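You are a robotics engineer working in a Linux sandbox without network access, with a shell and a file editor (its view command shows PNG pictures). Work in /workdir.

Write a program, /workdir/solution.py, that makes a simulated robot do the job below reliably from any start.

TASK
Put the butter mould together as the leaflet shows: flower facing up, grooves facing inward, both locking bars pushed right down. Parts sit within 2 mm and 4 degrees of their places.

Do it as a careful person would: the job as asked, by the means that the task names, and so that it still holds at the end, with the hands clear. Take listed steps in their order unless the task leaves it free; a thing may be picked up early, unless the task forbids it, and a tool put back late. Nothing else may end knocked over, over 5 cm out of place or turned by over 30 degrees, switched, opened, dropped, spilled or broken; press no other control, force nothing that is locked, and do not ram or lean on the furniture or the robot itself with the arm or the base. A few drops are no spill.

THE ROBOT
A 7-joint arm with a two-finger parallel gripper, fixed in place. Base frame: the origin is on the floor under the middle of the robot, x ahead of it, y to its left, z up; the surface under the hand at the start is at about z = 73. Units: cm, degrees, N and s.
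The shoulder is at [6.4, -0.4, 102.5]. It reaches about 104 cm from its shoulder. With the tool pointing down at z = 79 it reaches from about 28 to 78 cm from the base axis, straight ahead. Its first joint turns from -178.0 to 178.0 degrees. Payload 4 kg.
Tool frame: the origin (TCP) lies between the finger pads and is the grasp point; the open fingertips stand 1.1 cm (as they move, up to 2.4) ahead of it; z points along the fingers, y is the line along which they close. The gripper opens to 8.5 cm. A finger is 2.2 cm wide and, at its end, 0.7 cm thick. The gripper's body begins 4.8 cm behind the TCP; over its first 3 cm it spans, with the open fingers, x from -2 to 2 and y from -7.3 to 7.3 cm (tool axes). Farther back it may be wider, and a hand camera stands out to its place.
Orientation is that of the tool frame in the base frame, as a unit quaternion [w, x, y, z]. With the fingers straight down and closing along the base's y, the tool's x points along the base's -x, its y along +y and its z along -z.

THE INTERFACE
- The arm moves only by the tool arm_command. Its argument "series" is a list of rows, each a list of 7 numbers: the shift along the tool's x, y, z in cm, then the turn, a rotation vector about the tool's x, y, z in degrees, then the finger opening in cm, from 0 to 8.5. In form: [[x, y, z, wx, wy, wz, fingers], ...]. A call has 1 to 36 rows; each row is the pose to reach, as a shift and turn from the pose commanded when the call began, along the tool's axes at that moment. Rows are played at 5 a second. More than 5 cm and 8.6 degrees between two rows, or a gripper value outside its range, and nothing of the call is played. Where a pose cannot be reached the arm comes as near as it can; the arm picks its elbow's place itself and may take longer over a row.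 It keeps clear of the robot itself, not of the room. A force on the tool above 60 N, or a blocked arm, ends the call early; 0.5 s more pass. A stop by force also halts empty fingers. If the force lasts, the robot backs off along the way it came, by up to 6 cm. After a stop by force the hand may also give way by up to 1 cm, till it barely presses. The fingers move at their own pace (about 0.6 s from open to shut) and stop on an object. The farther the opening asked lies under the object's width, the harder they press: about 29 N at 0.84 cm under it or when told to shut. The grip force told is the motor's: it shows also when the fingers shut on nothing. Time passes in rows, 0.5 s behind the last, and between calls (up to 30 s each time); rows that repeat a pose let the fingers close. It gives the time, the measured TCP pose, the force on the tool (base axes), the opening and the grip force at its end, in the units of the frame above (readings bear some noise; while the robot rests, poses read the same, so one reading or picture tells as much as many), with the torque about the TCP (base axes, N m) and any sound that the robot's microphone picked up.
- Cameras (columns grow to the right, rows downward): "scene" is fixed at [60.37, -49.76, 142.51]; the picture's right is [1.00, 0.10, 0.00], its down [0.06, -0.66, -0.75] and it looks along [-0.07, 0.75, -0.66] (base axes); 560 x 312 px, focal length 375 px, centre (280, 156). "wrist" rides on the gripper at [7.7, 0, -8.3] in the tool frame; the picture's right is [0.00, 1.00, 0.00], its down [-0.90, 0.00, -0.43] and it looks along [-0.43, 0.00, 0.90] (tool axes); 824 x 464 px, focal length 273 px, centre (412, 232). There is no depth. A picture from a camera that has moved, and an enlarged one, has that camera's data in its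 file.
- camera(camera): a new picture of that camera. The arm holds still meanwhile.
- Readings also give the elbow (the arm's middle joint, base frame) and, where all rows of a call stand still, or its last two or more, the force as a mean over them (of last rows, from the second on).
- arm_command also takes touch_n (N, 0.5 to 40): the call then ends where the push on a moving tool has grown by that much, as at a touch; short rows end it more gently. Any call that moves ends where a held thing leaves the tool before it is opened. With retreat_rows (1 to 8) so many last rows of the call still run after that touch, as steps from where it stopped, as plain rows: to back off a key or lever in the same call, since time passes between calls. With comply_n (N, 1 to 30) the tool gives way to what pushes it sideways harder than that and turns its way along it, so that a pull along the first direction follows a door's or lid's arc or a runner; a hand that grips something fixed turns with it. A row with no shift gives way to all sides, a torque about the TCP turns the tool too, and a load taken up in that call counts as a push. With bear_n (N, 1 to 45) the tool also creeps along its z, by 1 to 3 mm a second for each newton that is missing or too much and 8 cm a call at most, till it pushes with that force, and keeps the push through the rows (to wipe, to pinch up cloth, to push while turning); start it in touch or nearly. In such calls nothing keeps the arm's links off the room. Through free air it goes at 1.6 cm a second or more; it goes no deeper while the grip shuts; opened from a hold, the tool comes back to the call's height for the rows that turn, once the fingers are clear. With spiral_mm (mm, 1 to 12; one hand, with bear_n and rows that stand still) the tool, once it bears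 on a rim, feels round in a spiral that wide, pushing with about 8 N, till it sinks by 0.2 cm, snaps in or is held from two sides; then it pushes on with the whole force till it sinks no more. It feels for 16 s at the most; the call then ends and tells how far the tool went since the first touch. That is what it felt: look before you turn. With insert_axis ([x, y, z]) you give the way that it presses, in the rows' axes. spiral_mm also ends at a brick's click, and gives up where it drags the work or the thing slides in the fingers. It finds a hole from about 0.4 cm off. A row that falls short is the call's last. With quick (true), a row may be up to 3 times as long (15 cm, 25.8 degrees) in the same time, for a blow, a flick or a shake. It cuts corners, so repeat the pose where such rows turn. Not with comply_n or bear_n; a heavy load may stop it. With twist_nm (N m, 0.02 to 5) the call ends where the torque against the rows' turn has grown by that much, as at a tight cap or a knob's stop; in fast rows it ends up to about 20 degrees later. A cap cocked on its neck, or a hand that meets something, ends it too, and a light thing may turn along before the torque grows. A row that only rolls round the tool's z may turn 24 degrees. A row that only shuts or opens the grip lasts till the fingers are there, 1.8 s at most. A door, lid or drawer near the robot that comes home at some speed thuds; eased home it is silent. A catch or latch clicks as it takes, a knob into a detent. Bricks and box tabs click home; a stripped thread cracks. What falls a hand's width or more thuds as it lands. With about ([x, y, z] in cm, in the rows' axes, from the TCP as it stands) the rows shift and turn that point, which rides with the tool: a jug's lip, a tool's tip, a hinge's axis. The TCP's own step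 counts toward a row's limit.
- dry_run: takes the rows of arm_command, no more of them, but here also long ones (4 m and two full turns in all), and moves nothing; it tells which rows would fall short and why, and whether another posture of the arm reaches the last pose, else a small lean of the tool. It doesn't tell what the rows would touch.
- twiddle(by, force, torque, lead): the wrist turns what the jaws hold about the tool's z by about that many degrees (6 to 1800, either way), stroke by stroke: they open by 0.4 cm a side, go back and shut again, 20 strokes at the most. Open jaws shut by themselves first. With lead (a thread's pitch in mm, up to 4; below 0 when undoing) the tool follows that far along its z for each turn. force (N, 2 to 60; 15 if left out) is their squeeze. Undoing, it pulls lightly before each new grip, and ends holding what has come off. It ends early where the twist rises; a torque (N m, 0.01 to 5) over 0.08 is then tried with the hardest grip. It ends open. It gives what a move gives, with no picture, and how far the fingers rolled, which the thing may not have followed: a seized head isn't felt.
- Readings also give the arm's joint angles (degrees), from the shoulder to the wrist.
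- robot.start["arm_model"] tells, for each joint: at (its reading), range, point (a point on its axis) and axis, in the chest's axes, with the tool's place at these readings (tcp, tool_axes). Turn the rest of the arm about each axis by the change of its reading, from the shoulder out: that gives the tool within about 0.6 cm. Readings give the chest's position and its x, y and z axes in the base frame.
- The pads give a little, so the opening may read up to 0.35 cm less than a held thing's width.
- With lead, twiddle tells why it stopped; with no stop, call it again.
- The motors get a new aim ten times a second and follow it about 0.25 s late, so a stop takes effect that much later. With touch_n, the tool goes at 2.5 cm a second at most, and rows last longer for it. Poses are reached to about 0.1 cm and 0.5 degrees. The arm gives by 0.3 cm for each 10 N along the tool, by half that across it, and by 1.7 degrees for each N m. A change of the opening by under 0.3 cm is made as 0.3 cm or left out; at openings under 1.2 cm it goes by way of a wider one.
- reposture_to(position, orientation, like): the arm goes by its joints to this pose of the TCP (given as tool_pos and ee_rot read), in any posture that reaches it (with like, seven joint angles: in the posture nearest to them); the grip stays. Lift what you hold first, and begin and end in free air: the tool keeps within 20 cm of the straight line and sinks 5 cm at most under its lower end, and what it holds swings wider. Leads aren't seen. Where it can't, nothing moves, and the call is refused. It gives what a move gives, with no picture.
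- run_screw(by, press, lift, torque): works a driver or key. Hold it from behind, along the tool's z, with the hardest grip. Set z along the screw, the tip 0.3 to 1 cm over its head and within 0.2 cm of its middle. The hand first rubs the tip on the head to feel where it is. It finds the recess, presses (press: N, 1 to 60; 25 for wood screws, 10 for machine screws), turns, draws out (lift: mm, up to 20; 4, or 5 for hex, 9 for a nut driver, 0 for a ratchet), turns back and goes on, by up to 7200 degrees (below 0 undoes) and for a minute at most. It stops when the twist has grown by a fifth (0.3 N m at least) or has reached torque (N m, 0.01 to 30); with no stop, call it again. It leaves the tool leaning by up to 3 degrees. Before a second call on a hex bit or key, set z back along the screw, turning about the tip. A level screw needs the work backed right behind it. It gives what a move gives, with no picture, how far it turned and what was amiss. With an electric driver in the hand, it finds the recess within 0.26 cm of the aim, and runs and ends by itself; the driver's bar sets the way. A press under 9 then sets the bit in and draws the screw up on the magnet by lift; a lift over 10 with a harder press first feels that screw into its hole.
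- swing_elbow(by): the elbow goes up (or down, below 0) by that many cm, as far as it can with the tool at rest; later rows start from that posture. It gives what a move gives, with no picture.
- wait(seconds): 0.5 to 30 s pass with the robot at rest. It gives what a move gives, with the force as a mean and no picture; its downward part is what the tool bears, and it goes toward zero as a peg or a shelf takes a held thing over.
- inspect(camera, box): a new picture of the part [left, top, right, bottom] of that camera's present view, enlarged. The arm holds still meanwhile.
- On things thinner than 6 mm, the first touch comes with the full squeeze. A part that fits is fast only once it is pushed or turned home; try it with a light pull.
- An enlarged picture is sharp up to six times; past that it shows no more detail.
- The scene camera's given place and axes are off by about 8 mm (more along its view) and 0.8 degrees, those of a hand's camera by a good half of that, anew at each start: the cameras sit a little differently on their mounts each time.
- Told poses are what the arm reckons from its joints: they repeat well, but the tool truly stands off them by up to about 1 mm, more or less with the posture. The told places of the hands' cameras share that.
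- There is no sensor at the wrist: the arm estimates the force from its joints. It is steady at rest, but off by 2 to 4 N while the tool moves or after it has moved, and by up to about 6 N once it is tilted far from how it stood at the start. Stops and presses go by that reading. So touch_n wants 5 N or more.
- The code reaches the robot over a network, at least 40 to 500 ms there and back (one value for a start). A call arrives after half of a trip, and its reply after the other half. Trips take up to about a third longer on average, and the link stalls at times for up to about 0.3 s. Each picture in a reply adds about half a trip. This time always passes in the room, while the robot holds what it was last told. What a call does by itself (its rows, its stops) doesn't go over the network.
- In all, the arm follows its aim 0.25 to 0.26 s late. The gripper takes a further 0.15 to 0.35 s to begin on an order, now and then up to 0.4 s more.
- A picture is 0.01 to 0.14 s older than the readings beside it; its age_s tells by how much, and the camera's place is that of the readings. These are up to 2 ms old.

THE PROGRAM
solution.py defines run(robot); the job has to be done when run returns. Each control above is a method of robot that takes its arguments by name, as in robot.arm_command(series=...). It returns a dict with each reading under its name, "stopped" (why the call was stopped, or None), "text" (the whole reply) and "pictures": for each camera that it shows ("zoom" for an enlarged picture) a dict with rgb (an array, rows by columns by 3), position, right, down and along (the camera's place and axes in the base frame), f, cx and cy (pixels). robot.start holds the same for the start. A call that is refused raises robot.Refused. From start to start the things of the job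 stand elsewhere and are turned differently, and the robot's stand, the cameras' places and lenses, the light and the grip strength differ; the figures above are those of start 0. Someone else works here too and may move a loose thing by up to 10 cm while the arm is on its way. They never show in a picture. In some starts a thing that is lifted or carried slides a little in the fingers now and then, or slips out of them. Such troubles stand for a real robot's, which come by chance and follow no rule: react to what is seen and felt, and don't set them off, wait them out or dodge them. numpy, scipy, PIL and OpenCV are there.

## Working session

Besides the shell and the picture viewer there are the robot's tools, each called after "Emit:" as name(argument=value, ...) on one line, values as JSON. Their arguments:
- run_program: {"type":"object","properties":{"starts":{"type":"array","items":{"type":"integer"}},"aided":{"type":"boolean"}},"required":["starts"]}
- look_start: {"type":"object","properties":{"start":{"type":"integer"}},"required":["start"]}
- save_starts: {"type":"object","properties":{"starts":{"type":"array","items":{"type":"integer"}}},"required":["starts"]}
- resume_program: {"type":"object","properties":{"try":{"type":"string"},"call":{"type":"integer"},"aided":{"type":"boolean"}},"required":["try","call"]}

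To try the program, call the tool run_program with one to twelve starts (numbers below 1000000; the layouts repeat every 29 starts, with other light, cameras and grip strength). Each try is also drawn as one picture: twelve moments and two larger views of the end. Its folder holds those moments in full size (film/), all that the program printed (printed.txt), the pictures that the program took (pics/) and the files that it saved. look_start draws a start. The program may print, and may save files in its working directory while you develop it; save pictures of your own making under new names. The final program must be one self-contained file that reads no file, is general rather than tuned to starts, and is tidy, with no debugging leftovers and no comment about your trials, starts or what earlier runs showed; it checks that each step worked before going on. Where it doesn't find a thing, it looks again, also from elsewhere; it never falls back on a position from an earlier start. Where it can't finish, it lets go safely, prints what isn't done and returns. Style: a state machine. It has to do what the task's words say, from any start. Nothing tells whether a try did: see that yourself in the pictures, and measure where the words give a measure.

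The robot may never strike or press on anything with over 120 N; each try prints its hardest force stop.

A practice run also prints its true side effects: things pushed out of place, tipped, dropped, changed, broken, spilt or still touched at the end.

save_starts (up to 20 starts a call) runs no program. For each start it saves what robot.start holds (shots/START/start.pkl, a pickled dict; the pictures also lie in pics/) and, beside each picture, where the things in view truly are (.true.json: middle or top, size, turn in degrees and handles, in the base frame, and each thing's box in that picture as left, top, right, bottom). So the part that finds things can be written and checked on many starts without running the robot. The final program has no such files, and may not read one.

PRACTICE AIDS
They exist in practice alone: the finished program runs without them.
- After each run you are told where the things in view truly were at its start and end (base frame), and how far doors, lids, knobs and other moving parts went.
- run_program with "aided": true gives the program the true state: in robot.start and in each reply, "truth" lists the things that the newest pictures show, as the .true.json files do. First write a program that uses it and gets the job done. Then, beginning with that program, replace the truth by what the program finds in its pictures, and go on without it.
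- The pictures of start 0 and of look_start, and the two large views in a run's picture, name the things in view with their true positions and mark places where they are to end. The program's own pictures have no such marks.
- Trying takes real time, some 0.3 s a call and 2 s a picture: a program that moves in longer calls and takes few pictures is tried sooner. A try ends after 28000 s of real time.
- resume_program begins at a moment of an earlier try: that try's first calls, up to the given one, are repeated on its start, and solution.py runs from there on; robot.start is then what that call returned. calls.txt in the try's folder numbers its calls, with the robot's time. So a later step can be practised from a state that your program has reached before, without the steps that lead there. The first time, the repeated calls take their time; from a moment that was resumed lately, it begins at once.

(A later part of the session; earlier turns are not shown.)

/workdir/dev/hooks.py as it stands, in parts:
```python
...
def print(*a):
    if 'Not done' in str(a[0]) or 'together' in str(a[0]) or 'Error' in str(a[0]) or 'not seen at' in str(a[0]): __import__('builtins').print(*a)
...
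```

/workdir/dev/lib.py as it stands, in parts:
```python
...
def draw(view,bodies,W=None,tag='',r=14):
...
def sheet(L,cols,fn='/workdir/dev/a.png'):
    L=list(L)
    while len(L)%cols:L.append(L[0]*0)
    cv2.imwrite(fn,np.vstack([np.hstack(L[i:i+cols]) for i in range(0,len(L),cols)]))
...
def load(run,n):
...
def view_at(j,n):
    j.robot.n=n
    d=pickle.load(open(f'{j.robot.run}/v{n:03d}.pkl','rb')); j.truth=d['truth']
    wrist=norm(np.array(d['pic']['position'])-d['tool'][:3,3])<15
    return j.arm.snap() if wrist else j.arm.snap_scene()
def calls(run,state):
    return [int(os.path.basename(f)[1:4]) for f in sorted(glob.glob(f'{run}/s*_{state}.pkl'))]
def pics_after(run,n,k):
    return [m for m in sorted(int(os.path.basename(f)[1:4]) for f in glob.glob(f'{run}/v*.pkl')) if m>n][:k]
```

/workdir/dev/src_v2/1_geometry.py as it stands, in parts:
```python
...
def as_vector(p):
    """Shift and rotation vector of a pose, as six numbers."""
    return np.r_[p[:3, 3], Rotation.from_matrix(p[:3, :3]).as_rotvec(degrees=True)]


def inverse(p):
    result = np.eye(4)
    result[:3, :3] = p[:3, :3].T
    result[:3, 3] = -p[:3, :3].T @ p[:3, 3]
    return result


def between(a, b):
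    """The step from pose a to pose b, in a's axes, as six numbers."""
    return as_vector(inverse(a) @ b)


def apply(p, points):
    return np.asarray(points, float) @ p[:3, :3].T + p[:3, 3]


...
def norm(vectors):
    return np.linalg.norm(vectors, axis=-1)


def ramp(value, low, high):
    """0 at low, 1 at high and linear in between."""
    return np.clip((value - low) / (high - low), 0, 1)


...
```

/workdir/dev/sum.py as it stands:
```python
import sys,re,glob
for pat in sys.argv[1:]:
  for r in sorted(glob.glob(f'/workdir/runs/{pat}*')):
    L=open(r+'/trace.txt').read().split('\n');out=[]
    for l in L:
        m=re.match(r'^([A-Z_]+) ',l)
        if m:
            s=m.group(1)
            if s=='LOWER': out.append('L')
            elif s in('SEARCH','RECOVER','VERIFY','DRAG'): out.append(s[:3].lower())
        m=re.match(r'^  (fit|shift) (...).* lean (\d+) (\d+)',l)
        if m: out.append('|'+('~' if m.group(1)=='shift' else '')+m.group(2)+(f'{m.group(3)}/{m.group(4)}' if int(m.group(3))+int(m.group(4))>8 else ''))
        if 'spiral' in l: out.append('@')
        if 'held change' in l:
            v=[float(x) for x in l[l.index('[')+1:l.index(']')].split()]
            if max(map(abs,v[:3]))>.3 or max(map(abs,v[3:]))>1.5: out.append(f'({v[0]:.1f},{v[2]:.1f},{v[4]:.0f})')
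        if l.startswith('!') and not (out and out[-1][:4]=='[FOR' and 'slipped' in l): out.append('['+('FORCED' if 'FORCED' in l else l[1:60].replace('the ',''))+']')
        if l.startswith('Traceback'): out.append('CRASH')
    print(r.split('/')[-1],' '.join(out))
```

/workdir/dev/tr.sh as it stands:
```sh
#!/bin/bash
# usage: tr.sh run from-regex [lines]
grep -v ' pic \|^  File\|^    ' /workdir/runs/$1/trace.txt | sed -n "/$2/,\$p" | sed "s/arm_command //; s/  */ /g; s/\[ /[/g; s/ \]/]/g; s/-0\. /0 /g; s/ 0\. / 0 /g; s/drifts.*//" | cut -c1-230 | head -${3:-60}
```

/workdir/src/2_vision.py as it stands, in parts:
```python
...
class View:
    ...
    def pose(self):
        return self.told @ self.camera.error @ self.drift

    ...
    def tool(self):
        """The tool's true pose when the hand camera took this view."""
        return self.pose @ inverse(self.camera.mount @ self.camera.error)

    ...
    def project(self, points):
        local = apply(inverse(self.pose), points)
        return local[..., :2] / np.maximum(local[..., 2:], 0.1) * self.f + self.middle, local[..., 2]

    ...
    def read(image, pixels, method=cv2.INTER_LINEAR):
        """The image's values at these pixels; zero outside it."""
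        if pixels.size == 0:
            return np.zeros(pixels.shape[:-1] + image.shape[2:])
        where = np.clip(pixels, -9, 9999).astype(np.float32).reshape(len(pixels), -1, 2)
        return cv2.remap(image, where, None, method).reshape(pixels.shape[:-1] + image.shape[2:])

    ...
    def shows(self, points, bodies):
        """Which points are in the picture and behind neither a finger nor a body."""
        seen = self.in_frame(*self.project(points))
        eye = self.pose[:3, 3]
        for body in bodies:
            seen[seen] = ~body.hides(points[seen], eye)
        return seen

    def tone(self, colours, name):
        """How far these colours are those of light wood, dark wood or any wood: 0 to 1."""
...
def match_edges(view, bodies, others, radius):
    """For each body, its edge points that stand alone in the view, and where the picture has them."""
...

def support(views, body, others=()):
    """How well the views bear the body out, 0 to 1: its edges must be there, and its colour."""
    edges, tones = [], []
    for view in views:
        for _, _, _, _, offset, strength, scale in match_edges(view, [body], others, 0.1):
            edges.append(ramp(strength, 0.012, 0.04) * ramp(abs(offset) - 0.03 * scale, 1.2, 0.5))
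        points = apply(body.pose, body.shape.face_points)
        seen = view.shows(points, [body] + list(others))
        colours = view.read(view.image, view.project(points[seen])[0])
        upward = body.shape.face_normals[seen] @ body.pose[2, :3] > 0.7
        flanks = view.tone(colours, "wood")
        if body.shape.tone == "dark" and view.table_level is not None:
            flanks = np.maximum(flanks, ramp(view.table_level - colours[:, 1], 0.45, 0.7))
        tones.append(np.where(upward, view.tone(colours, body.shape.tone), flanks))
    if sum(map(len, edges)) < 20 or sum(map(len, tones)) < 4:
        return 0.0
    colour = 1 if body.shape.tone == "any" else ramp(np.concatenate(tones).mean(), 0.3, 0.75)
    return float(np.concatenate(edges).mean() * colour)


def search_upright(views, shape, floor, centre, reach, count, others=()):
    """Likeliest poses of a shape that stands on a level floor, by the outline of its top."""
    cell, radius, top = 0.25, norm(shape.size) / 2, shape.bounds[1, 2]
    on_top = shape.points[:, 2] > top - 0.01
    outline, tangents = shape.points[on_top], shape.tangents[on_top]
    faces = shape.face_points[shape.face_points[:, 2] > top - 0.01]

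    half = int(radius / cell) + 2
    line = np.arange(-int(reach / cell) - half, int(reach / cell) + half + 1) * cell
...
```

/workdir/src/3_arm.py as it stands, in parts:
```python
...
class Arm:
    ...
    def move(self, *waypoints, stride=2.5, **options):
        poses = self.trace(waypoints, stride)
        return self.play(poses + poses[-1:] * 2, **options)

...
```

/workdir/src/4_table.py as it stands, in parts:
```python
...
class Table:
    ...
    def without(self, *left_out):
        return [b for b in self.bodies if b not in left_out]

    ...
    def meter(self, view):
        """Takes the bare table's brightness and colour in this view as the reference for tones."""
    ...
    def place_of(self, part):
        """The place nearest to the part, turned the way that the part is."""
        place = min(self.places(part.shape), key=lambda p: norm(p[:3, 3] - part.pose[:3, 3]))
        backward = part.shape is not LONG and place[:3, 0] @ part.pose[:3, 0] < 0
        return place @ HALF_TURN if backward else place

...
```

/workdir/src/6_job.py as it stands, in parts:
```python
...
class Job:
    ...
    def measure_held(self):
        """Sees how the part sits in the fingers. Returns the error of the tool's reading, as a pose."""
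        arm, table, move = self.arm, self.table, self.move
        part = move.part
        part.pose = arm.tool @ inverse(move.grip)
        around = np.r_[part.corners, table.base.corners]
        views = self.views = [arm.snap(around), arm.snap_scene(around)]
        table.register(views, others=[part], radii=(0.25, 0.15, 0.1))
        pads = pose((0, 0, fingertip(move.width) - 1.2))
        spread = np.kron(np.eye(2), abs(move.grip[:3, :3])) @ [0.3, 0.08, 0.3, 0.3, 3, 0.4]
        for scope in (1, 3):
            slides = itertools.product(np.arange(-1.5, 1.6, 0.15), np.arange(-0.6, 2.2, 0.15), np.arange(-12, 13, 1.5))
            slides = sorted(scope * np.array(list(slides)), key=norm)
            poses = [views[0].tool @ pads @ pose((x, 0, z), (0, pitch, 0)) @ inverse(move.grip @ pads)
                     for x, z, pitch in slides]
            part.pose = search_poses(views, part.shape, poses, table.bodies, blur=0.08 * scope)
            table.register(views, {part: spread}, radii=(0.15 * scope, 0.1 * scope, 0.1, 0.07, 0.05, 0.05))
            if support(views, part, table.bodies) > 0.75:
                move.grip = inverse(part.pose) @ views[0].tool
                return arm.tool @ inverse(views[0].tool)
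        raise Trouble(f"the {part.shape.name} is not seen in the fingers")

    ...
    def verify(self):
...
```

```bash
cd /workdir && python dev/sum.py 019 | cut -c1-1400; grep -h swing_elbow runs/019*/trace.txt | cut -c1-220 | head -12; grep -c swing_elbow runs/019*/trace.txt; for s in 2 3; do sed -n '/^VERIFY/,$p' runs/019_start$s/trace.txt | grep sits; done
```

```text
019_start14 |flo L |lon L |lon [FORCED] rec sea dra sea dra sea dra sea dra sea dra sea dra sea dra sea dra sea dra sea dra sea dra sea dra sea
019_start16 |flo [FORCED] rec sea |flo18/0 [fingers did not close on flower block] rec sea |flo18/0 [fingers did not close on flower block] rec sea |flo18/0 [fingers did not close on flower block] rec sea dra sea |flo L |lon L |lon L |end L |end8/8 L |loc [FORCED] rec sea |loc L ver
019_start2 |flo [FORCED] rec sea |flo35/0 (0.1,-0.6,-1) L |lon (0.0,-0.5,0) L |lon L |end L |end L |loc [FORCED] rec sea |~loc45/45 [locking bar is not seen in fingers] rec sea |loc58/32 |loc59/32 (0.1,0.6,1) L |loc [FORCED] rec sea |loc L ver
019_start23 |flo [FORCED] rec sea |flo L |lon [FORCED] [arm stopped on its way: held thing left tool; t] rec [long board is not seen in fingers] rec sea |lon L @ |lon |lon L |end L |end L |loc [locking bar is not where it was] rec sea |~loc45/45 L sea |loc58/32 |loc59/32 (0.2,0.7,1) L |loc [FORCED] rec sea dra sea |~loc45/45 [locking bar is not seen in fingers] rec sea |loc58/32 |loc58/32 (0.2,0.5,1) L ver
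019_start3 |flo [FORCED] rec sea |flo L |lon L |lon L |end [FORCED] rec sea dra sea |~end44/45 [end board is not seen in fingers] rec sea |end L |end L |loc [FORCED] rec sea |loc46/0 L |loc L ver
019_start8 |flo L |lon L |lon L |end8/8 (-0.1,-1.1,0) L @ L @ (0.1,-0.4,-0) L |end16/16 [end board is not seen in fingers] rec L sea |end L |loc [FORCED] rec sea |loc L ver
  #16 swing_elbow n=1 [0 0 0 0 0 0 0] {'by': 4.8495472582705474} -> [46.74, 34.3, 79.75] F [1.1, -1.3, 1.4] gap 7.53 t 47.2 [50.6, 46.2, 18.2, 87.6, -17.4, 48.8, -68.5]  
  #47 swing_elbow n=1 [0 0 0 0 0 0 0] {'by': 6.050825751412688} -> [66.17, 22.26, 79.56] F [0.4, 1.0, 0.0] gap 7.52 t 179.0 [18.9, 67.2, 19.6, 42.4, -32.9, 84.1, -137.6]  
  #173 swing_elbow n=1 [0 0 0 0 0 0 0] {'by': 4.167773182462582} -> [45.19, 29.05, 80.46] F [-0.6, -0.3, 0.4] gap 3.17 t 478.6 [48.0, 41.4, 18.1, 96.6, -16.7, 44.9, -4.5]  
  #177 swing_elbow n=1 [0 0 0 0 0 0 0] {'by': 5.5559639803110485} -> [52.4, 33.1, 88.77] F [0.1, -0.9, -0.1] gap 1.99 t 438.6 [43.7, 43.3, 15.9, 73.1, -12.1, 65.2, 17.9]  
  #152 swing_elbow n=1 [0 0 0 0 0 0 0] {'by': 18.595171845343927} -> [38.87, 31.79, 78.62] F [1.4, 0.2, -1.7] gap 5.0 t 391.8 [12.3, 46.6, -10.9, 134.8, 50.6, -39.3, 4.9]  
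  #176 swing_elbow n=1 [0 0 0 0 0 0 0] {'by': 4.227252809771386} -> [32.63, 34.97, 91.17] F [-0.1, 0.4, 0.9] gap 3.2 t 447.2 [76.9, 45.6, -12.8, 97.5, 56.5, 85.2, 29.3]  
  #270 swing_elbow n=1 [0 0 0 0 0 0 0] {'by': 5.07388990576348} -> [59.29, 26.19, 88.69] F [2.6, 0.6, -0.3] gap 2.0 t 694.7 [36.1, 46.6, 20.7, 67.5, -16.0, 68.3, 29.0]  
  #16 swing_elbow n=1 [0 0 0 0 0 0 0] {'by': 4.7453842361442184} -> [62.94, 6.76, 79.57] F [-0.1, -1.6, 0.3] gap 7.51 t 49.3 [17.3, 50.7, 20.1, 78.2, -19.3, 54.1, -11.3]  
  #110 swing_elbow n=1 [0 0 0 0 0 0 0] {'by': 5.055129597241859} -> [51.72, 28.95, 105.52] F [-0.3, 0.8, -3.3] gap 8.53 t 267.7 [66.0, 22.6, 33.2, 85.0, 7.1, 58.7, 1.6]  
  #130 swing_elbow n=1 [0 0 0 0 0 0 0] {'by': 11.471726668053577} -> [50.77, 14.88, 105.02] F [-0.9, -0.5, -3.6] gap 8.47 t 326.6 [76.2, 12.5, 55.3, 103.4, 9.1, 47.9, -1.3]  
  #156 swing_elbow n=1 [0 0 0 0 0 0 0] {'by': 4.407569202582721} -> [63.25, 9.63, 83.72] F [0.3, -0.4, -0.6] gap 2.96 t 382.6 [19.2, 48.2, 18.9, 74.0, -16.1, 60.3, 61.5]  
  #192 swing_elbow n=1 [0 0 0 0 0 0 0] {'by': 6.931264244309347} -> [41.94, 43.55, 86.15] F [-2.4, -0.2, -4.9] gap 3.16 t 470.1 [80.2, 59.0, 20.3, 64.7, 25.2, 77.6, -31.1]  
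runs/019_start14/trace.txt:1
runs/019_start16/trace.txt:2
runs/019_start2/trace.txt:1
runs/019_start23/trace.txt:3
runs/019_start3/trace.txt:5
runs/019_start8/trace.txt:0
  sits flower block [-0.02  0.    0.04  0.28  0.12 -0.04] sup 0.99
  sits long board [ 0.01 -0.04  0.06 -0.25  0.02  0.09] sup 0.97
  sits long board [-0.03  0.02  0.08  0.07 -0.12 -0.06] sup 0.97
  sits end board [ 0.04  0.13  0.08  1.15 -0.08  0.14] sup 0.99
  sits end board [ 0.2  -0.44  0.1  -4.35 -0.91  0.36] sup 0.94
  sits locking bar [ 0.01 -0.01  0.03 -0.81 -0.56  0.04] sup 0.97
  sits locking bar [-0.01 -0.02  0.04 -0.31  0.09  0.06] sup 0.97
  sits flower block [-0.05  0.02  0.06 -0.44 -0.25  0.02] sup 0.98
  sits long board [ 0.01 -0.03  0.05 -0.14  0.06  0.02] sup 0.97
  sits long board [-0.04 -0.02  0.04 -0.35 -0.02  0.09] sup 0.97
  sits end board [-0.08  0.15  0.08  1.13  0.59  0.48] sup 0.98
  sits end board [-0.17  0.48  0.13  4.86  0.59  0.14] sup 0.92
  sits locking bar [-0.02  0.01  0.02  0.52  0.16  0.13] sup 0.96
  sits locking bar [-0.02  0.02  0.05  0.6   0.47  0.22] sup 0.97
```

```bash
cd /workdir && bash dev/tr.sh 019_start14 FORCED 42; echo ----; bash dev/tr.sh 019_start16 FORCED 32; python dev/t_all.py 019_start14:0 019_start14:1 019_start16:0 -d
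```

```text
!FORCED at row 4 of 15
!the part slipped out of the fingers
RECOVER long board
 #57 n=10 [-0.06 0 -10.44 0 0 0. 0.2] -> [45.03, 52.76, 95.44] F [0.8, -1.3, 0.1] gap 0.23 t 123.6 
SEARCH long board
 #58 n=18 [-10.05 -0.59 -10.93 -11.17 18.07 -80.13 8.5] -> [35.33, 55.28, 106.4] F [0.8, -1.5, -0.1] gap 8.5 t 129.0 
 #60 n=10 [-14.03 3.65 2.39 9.18 24.55 17.06 8.5] -> [34.77, 40.78, 103.89] F [1.3, -1.3, -1.8] gap 8.5 t 132.0 
 #62 n=11 [7.68 10.86 3.56 15.01 -18.76 25.05 8.5] -> [48.37, 41.65, 105.91] F [0.9, -0.1, 0.9] gap 8.5 t 135.2 
 #64 n=9 [2.85 -8.98 3.69 -15.59 -8.89 -15.92 8.5] -> [45.21, 51.31, 105.99] F [1.1, -2.0, 0.0] gap 8.5 t 138.0 
 found long board [40.42 53.18 75.4] yaw -136 up [0. -0.87 -0.49] sup 1.0
 cpu 11.8
CHOOSE long board
DRAG 
 #66 n=12 [-3.73 -4.19 23.74 -1.44 -5.53 -8.09 0.] -> [40.45, 53.19, 82.24] F [0.3, -0.8, -0.2] gap 0.0 t 157.9 
 #67 n=5 [-0.01 -0.01 2.09 0.09 -0.06 0.04 0.] {'touch_n': 8} -> [40.41, 53.17, 80.12] F [0.5, 0.1, 0.4] gap 0.0 t 159.8 
 #68 n=12 [0. 0 2.5 0 0 0 0.] {'touch_n': 6} -> [40.49, 53.11, 78.77] F [0.2, -2.9, -0.4] gap 0.0 t 162.0 stopped in row 8: the force on the tool changed by as much a 
 #69 n=4 [-0.97 -0.26 0 0. 0 0 0.] {'bear_n': 8} -> [40.18, 52.64, 78.69] F [5.4, -1.8, 7.6] gap 0.0 t 163.5 
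 #70 n=7 [0.04 0.01 -3.52 0 0 0 0.] -> [39.76, 52.49, 81.51] F [1.3, -1.1, 0.1] gap 0.0 t 165.6 
SEARCH 
 #71 n=13 [-2.65 -9.32 -25.02 -17.06 6.93 -13.46 8.5] -> [30.39, 54.92, 106.54] F [1.1, -1.2, -0.8] gap 8.5 t 168.9 
 #73 n=10 [-14.37 2.81 2.42 7.61 25.39 15.41 8.5] -> [29.76, 40.28, 103.93] F [1.9, -1.1, -3.1] gap 8.5 t 171.9 
 #75 n=11 [6.6 11.35 3.38 15.79 -17.26 27.24 8.5] -> [43.19, 41.14, 105.72] F [2.3, -0.4, -0.6] gap 8.5 t 175.1 
 #77 n=9 [5.42 -9.23 3.83 -15.27 -13.44 -15.15 8.5] -> [41.49, 52.42, 106.46] F [-0.1, -0.1, -1.1] gap 8.5 t 177.9 
 found long board [40.39 53.13 75.4] yaw -136 up [0 -0.88 -0.48] sup 0.99
 cpu 12.1
CHOOSE 
DRAG 
 #79 n=12 [-0.79 -0.16 24.34 -2.57 -1.95 -5.1 0.] -> [40.45, 53.07, 82.11] F [0.1, -1.7, 1.0] gap 0.0 t 198.1 
 #80 n=5 [0.01 -0.03 2.12 0.02 0.06 -0.04 0.] {'touch_n': 8} -> [40.43, 53.14, 80.03] F [0.8, -2.3, -0.5] gap 0.0 t 200.0 
 #81 n=12 [0. 0 2.5 0 0 0 0.] {'touch_n': 6} -> [40.38, 53.23, 78.86] F [2.4, -3.0, 2.2] gap 0.0 t 202.2 stopped in row 7: the force on the tool changed by as much a 
 #82 n=4 [-0.97 -0.26 0 0. 0 0 0.] {'bear_n': 8} -> [39.92, 52.49, 78.71] F [3.1, -1.1, 7.2] gap 0.0 t 203.7 
 #83 n=7 [0.02 0.01 -3.47 0 0 0 0.] -> [39.69, 52.45, 81.69] F [2.8, -2.1, -0.8] gap 0.0 t 205.8 
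SEARCH 
 #84 n=13 [-2.64 -9.28 -24.84 -17.06 6.93 -13.47 8.5] -> [30.32, 54.78, 106.54] F [1.3, -1.6, 0.5] gap 8.5 t 209.1 
 #86 n=10 [-14.32 2.83 2.42 7.53 25.39 15.33 8.5] -> [29.81, 40.19, 103.93] F [1.0, 0.7, -0.1] gap 8.5 t 212.1 
 #88 n=11 [6.57 11.33 3.38 15.77 -17.28 27.43 8.5] -> [43.2, 41.14, 105.71] F [1.5, -0.1, -0.4] gap 8.5 t 215.3 
 #90 n=9 [5.38 -9.24 3.81 -15.23 -13.42 -15.25 8.5] -> [41.39, 52.38, 106.5] F [0.3, 0.5, -1.3] gap 8.5 t 218.1 
 found long board [40.44 53.08 75.36] yaw -136 up [0 -0.88 -0.47] sup 0.99
 cpu 11.7
CHOOSE 
DRAG 
 #92 n=12 [-0.81 -0.07 24.42 -3.06 -1.39 24.99 0.] -> [40.45, 53.09, 82.1] F [0.0, -1.4, -0.8] gap 0.0 t 237.9 
----
!FORCED at row 9 of 24
!the part slipped out of the fingers
RECOVER flower block
 #23 n=12 [0.03 0 -14.51 0 0 0 4.3] -> [59.95, 26.69, 95.41] F [0.7, 0.9, -1.2] gap 4.29 t 67.4 
SEARCH flower block
 #24 n=11 [-9.36 -7.77 -10.11 -16.73 18.15 -22.58 8.5] -> [48.38, 30.5, 105.47] F [0.5, 1.6, -0.5] gap 8.48 t 70.9 
 #26 n=11 [-10.22 8.04 1.99 17.11 14.32 30.39 8.5] -> [47.53, 17.45, 104.03] F [0.8, 3.4, 0.7] gap 8.48 t 74.2 
 #28 n=9 [13.47 4.58 4.59 5.01 -26.64 11.96 8.5] -> [62.25, 17.71, 106.48] F [1.5, 0.7, -0.1] gap 8.48 t 77.2 
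 #30 n=10 [0.44 -11.24 3.24 -19.63 -4.89 -19.34 8.5] -> [60.55, 29.33, 106.6] F [0.5, -0.8, -0.5] gap 8.48 t 80.3 
 found locking bar [53.52 24.27 74.47] yaw 174 up [0.01 0.01 1.] sup 0.99
 found flower block [65.61 23.85 74.08] yaw -133 up [-0.01 0 1.] sup 1.0
 cpu 7.7
CHOOSE flower block
 fit flower block lean 18 0 w 5.5 open 7.5 goal [0 0 1.6 0 0 180.] rolls 33 -80
 cpu 57.1
APPROACH flower block
 #32 n=13 [1.35 7.08 27.56 21.47 -1.74 -16.89 7.5] -> [66.25, 22.32, 79.61] F [-0.9, 1.3, 0.4] gap 7.49 t 114.3 
 seen [-0.01 0.05 0.05 -0.73 -0.15 0.7]
GRASP flower block
 #34 n=7 [-0.02 0.08 3.6 0.65 -0.41 -0.54 7.5] {'touch_n': 10} -> [65.53, 23.01, 76.08] F [1.0, 0.2, 1.6] gap 7.49 t 117.3 
 #35 n=6 [0. 0 0. 0 0. 0 4.3] -> [65.93, 22.6, 76.52] F [4.5, -2.7, 5.6] gap 4.42 t 119.6 
!the fingers did not close on the flower block
RECOVER flower block
 #36 n=6 [0. 0 0. 0 0. 0 7.5] -> [65.95, 22.61, 76.54] F [0.6, 1.5, 0.4] gap 7.52 t 122.6 
 #37 n=15 [-2.23 -1.74 -18.48 0 0 0 7.5] -> [67.0, 18.48, 94.24] F [0.2, 2.2, -0.1] gap 7.52 t 126.3 
SEARCH flower block
 #38 n=11 [-1.87 -18.94 -5.42 -39.14 16.07 5.96 8.5] -> [53.79, 28.09, 105.37] F [0.0, 1.3, -0.7] gap 8.51 t 129.8 
 #40 n=11 [-9.19 8.99 1.99 18.29 11.88 30.26 8.5] -> [52.96, 15.2, 103.96] F [1.0, 4.3, -0.2] gap 8.51 t 133.0 
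 #42 n=10 [14.01 3.41 4.56 3.51 -27.02 9.48 8.5] -> [67.88, 15.35, 106.62] F [0.4, 1.5, 0.6] gap 8.51 t 136.3 
 #44 n=10 [-2.21 -10.58 3.43 -19.55 -0.01 -19.31 8.5] -> [64.36, 26.13, 106.19] F [1.6, -0.4, 0.0] gap 8.51 t 139.4 
CHOOSE flower block
 fit flower block lean 18 0 w 5.5 open 7.5 goal [0 0 1.6 0 0. 0.] rolls -149 -79
019_start14:0 11s ok lon d0.2 s1.00 up[ 0.  -0.9 -0.5]
019_start14:1 11s ok lon d0.2 s0.99 up[-0.  -0.9 -0.5]
019_start16:0 6s ok flo d0.1 s1.00 up[-0.  0.  1.]
```

View /workdir/dev/a.png

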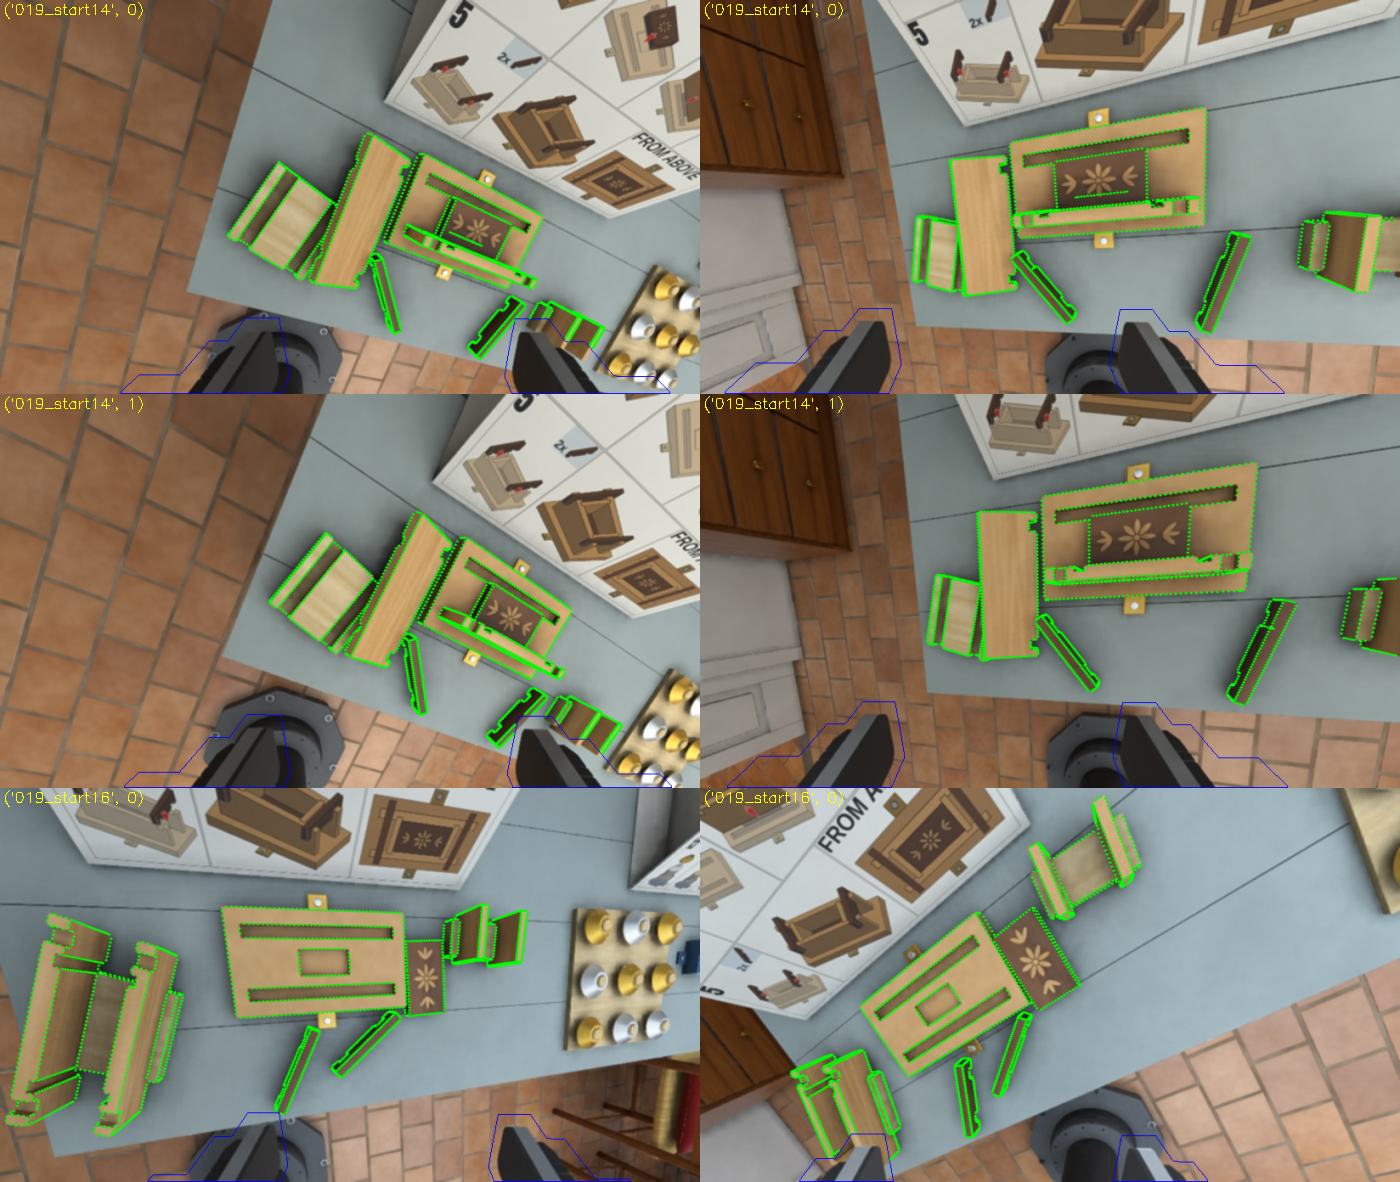

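```bash
cd /workdir && for s in 8 3 2; do grep -B9 "not seen in the fingers" runs/019_start$s/trace.txt | head -10 | cut -c1-170; done; cat > dev/t_held.py <<'E'
exec(open('/workdir/dev/lib.py').read())
L=[]
for a in sys.argv[1:]:
    name,m=a.split(':'); m=int(m)
    j=load(name,m); g=j.move.grip
    try: j.measure_held(); r='ok'
    except Trouble: r='NOT SEEN'
    V=j.views; p=j.move.part; t=j.table
    print(a,r,between(V[0].tool@inverse(g),p.pose),[round(support([v],p,t.bodies),2) for v in V],round(support(V,p,t.bodies),2),[as_vector(v.drift) for v in V],p.centre,[x['centre'] for x in j.truth if norm(np.array(x['centre'])-p.centre)<4])
    L+=[draw(v,t.without(t.leaflet)+[p],700) for v in V]
sheet(L,2)
E
```

```text
GRASP end board
  #105 arm_command n=8 [-1.51 -0.27  5.25 -0.    0.3   0.28  3.  ] {'touch_n': 10} -> [80.62, 16.39, 79.29] F [0.0, -1.5, 0.7] gap 3.0 t 259.6   
  #106 arm_command n=6 [0. 0. 0. 0. 0. 0. 0.]  -> [80.63, 16.39, 79.32] F [-0.2, -1.7, 0.6] gap 1.01 t 262.0   
  #107 arm_command n=7 [ 0.82  0.03 -2.89  0.   -0.    0.    0.  ]  -> [80.62, 16.39, 82.31] F [-1.1, 1.2, -0.9] gap 1.01 t 264.1   
CARRY end board
  #108 arm_command n=13 [  3.76 -24.05  -7.36  -3.27   0.17  13.17   0.  ]  -> [60.99, 30.5, 90.12] F [0.0, 0.8, -0.6] gap 1.01 t 267.5   
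ALIGN end board
  #109 pic wrist 506
  #110 pic scene 1001
!the end board is not seen in the fingers
GRASP end board
  #120 arm_command n=6 [-2.52  0.11  2.41 -0.11  0.1  -0.02  8.5 ] {'touch_n': 10} -> [63.76, 24.4, 75.09] F [0.9, -0.6, 2.5] gap 8.53 t 298.2   
  #121 arm_command n=6 [0.  0.  0.  0.  0.  0.  5.3]  -> [63.76, 24.38, 75.13] F [0.9, -1.0, 3.3] gap 6.53 t 300.8   
  #122 arm_command n=7 [ 2.09  0.01 -2.15  0.   -0.    0.    5.3 ]  -> [63.81, 24.39, 78.14] F [0.8, -0.5, 0.6] gap 6.53 t 302.9   
CARRY end board
  #123 arm_command n=21 [ -7.6   -7.15  -9.58   0.01 -85.78 -41.52   5.3 ]  -> [61.7, 10.4, 79.7] F [-2.0, 0.1, -3.6] gap 6.53 t 307.9   
ALIGN end board
  #124 pic wrist 323
  #125 pic scene 788
!the end board is not seen in the fingers
GRASP locking bar
  #141 arm_command n=7 [ 2.26  0.01  2.35 -0.01 -0.11 -0.09  5.  ] {'touch_n': 10} -> [53.83, 16.03, 75.5] F [-1.1, 0.1, 0.2] gap 4.99 t 350.1   
  #142 arm_command n=6 [0.  0.  0.  0.  0.  0.  1.8]  -> [53.83, 16.03, 75.43] F [-0.1, 0.4, 0.1] gap 3.0 t 352.4   
  #143 arm_command n=14 [-5.    0.01 -4.9   0.    0.   -0.    1.8 ]  -> [53.86, 15.97, 82.47] F [-0.8, 0.4, -1.1] gap 3.0 t 355.9   
CARRY locking bar
  #144 arm_command n=22 [ 16.36 -14.69 -17.1    0.18  90.34 -11.59   1.8 ]  -> [81.38, 11.83, 82.69] F [-0.2, -1.1, -1.0] gap 3.0 t 361.2   
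ALIGN locking bar
  #145 pic wrist 390
  #146 pic scene 1274
!the locking bar is not seen in the fingers
```

```bash
cd /workdir && python dev/t_held.py 019_start8:109 019_start3:124 019_start2:145
```

```text
019_start8:109 NOT SEEN [-0.2   0.12  0.32 -0.04  6.52  0.17] [0.0, 0.61] 0.68 [array([ 0.03,  0.  , -0.02,  0.04,  0.  , -0.04]), array([-0.01, -0.01,  0.01, -0.  , -0.01, -0.06])] [61.58 31.01 87.86] [[61.5, 31.0, 87.7]]
019_start3:124 NOT SEEN [-0.01  0.69  0.5   0.97 -0.07  0.08] [0.98, 0.0] 0.57 [array([-0.  , -0.04, -0.08, -0.  ,  0.  ,  0.01]), array([ 0.01,  0.  , -0.  , -0.01, -0.01, -0.03])] [63.59  9.34 78.85] [[63.5, 9.3, 78.8]]
019_start2:145 NOT SEEN [0.08 0.05 0.03 0.36 0.01 0.72] [0.0, 0.94] 0.56 [array([-0.06, -0.05,  0.01, -0.01, -0.01, -0.  ]), array([-0.02, -0.01, -0.01,  0.01,  0.01, -0.02])] [82.95 10.9  81.81] [[83.0, 10.9, 81.9]]
```

View /workdir/dev/a.png

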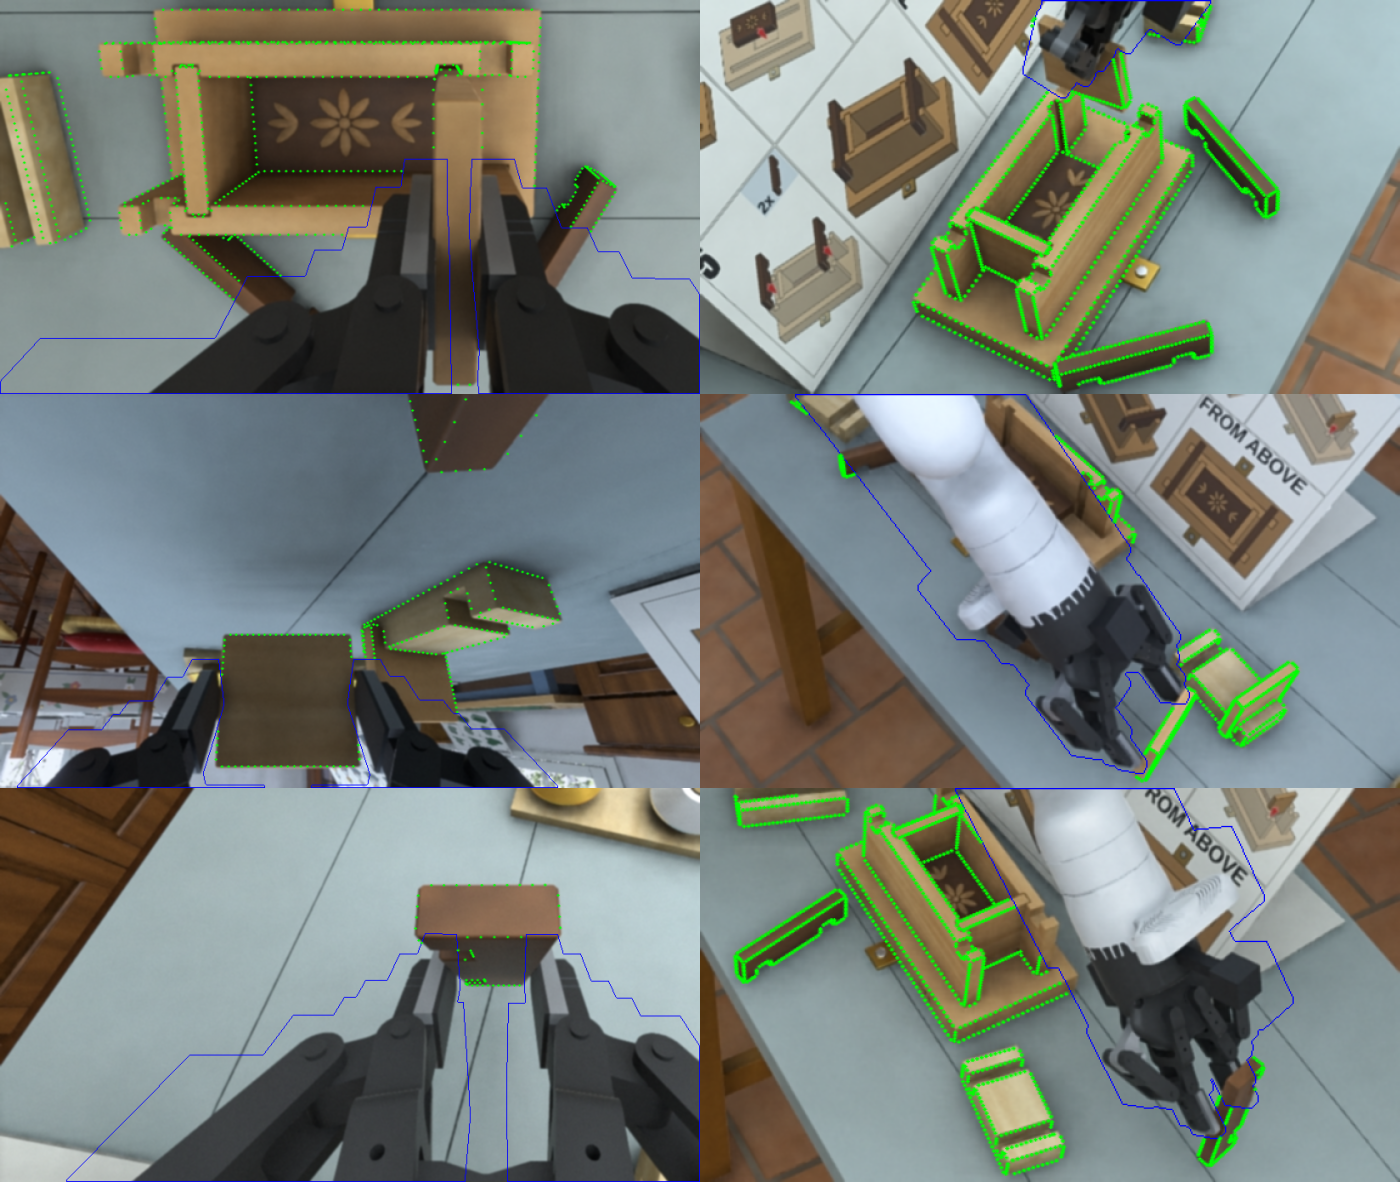

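```bash
cd /workdir && python - <<'E'
p='src/2_vision.py'; s=open(p).read()
a=s.index('def support('); b=s.index('def search_upright')
s=s[:a]+'''def edge_support(views, body, others):
    """The share of the body's visible edges that the views have."""
    edges = [ramp(strength, 0.012, 0.04) * ramp(abs(offset) - 0.03 * scale, 1.2, 0.5)
             for view in views for *_, offset, strength, scale in match_edges(view, [body], others, 0.1)]
    return float(np.concatenate(edges).mean()) if sum(map(len, edges)) >= 20 else 0.0


def support(views, body, others=()):
    """How well the views bear the body out, 0 to 1: its edges must be there, and its colour."""
    shape, tones = body.shape, []
    points = apply(body.pose, shape.face_points)
    for view in views:
        seen = view.shows(points, [body] + list(others))
        colours = view.read(view.image, view.project(points[seen])[0])
        upward, flanks = shape.face_normals[seen] @ body.pose[2, :3] > 0.7, view.tone(colours, "wood")
        if shape.tone == "dark" and view.table_level is not None:
            flanks = np.maximum(flanks, ramp(view.table_level - colours[:, 1], 0.45, 0.7))
        tones.append(np.where(upward, view.tone(colours, shape.tone), flanks))
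    if sum(map(len, tones)) < 4:
        return 0.0
    colour = 1 if shape.tone == "any" else ramp(np.concatenate(tones).mean(), 0.3, 0.75)
    return edge_support(views, body, others) * float(colour)


'''+s[b:]
open(p,'w').write(s)
p='src/6_job.py'; s=open(p).read()
s=s.replace("if support(views, part, table.bodies) > 0.75:","if edge_support(views, part, table.bodies) > 0.72:")
open(p,'w').write(s)
E
sed -i 's/round(support(/round(edge_support(/g' dev/t_held.py; python dev/t_held.py 019_start8:109 019_start3:124 019_start2:145
cat > dev/t_ver.py <<'E'
exec(open('/workdir/dev/lib.py').read())
L=[]
for run in sorted(sum((glob.glob('/workdir/runs/'+a+'*') for a in sys.argv[1:] if a[0]!='-'),[])):
    name=os.path.basename(run)
    if not calls(run,'verify'): continue
    n=calls(run,'verify')[0]; P=pics_after(run,n,4); j=load(name,P[0]); t=j.table
    V=[t.meter(view_at(j,m)) for m in P]; j.look_around=lambda *a: V
    if '-d' in sys.argv: L+=[draw(V[k],t.placed,700) for k in (0,2)]
    try: j.verify()
    except Trouble as e: print(e)
    print(name,j.verified,' '.join(f"{norm((b.centre-apply(t.place_of(b),b.shape.centre))[:2]):.2f}/{(b.centre-apply(t.place_of(b),b.shape.centre))[2]:.2f}/{norm(between(t.place_of(b),b.pose)[3:]):.1f}/{support(V,b,t.without(b)):.2f}" for b in t.placed))
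    if '-d' in sys.argv: L+=[draw(V[k],t.placed,700) for k in (0,2)]
if L: sheet(L,2)
E
python dev/t_ver.py 019_start2 -d
```

```text
019_start8:109 NOT SEEN [-0.2   0.12  0.32 -0.04  6.52  0.17] [0.0, 0.61] 0.68 [array([ 0.03,  0.  , -0.02,  0.04,  0.  , -0.04]), array([-0.01, -0.01,  0.01, -0.  , -0.01, -0.06])] [61.58 31.01 87.86] [[61.5, 31.0, 87.7]]
019_start3:124 ok [-0.01  0.72  0.5   1.5  -0.07  0.13] [0.98, 0.96] 0.98 [array([-0.  , -0.04, -0.09,  0.  ,  0.  ,  0.01]), array([ 0.01,  0.01, -0.01, -0.02, -0.01, -0.04])] [63.57  9.34 78.86] [[63.5, 9.3, 78.8]]
019_start2:145 ok [0.09 0.05 0.03 0.37 0.04 0.72] [0.95, 0.96] 0.95 [array([-0.05, -0.05, -0.  , -0.01, -0.01, -0.  ]), array([-0.02, -0.01, -0.  ,  0.01,  0.01, -0.01])] [82.95 10.88 81.83] [[83.0, 10.9, 81.9]]
A end board is not seen at its place, and later parts shut it in.
019_start2 False 0.01/0.04/0.3/0.99 0.03/0.06/0.3/0.97 0.04/0.08/0.2/0.97 0.08/0.08/1.2/0.99 0.25/0.09/4.5/0.94 0.01/0.03/1.0/0.97 0.01/0.04/0.3/0.97
019_start23 True 0.02/0.06/0.4/0.98 0.06/0.03/0.2/0.97 0.05/0.03/0.2/0.98 0.02/0.03/0.6/0.99 0.07/0.01/0.5/0.99 0.00/0.02/0.4/0.98 0.03/0.00/0.3/0.98
```

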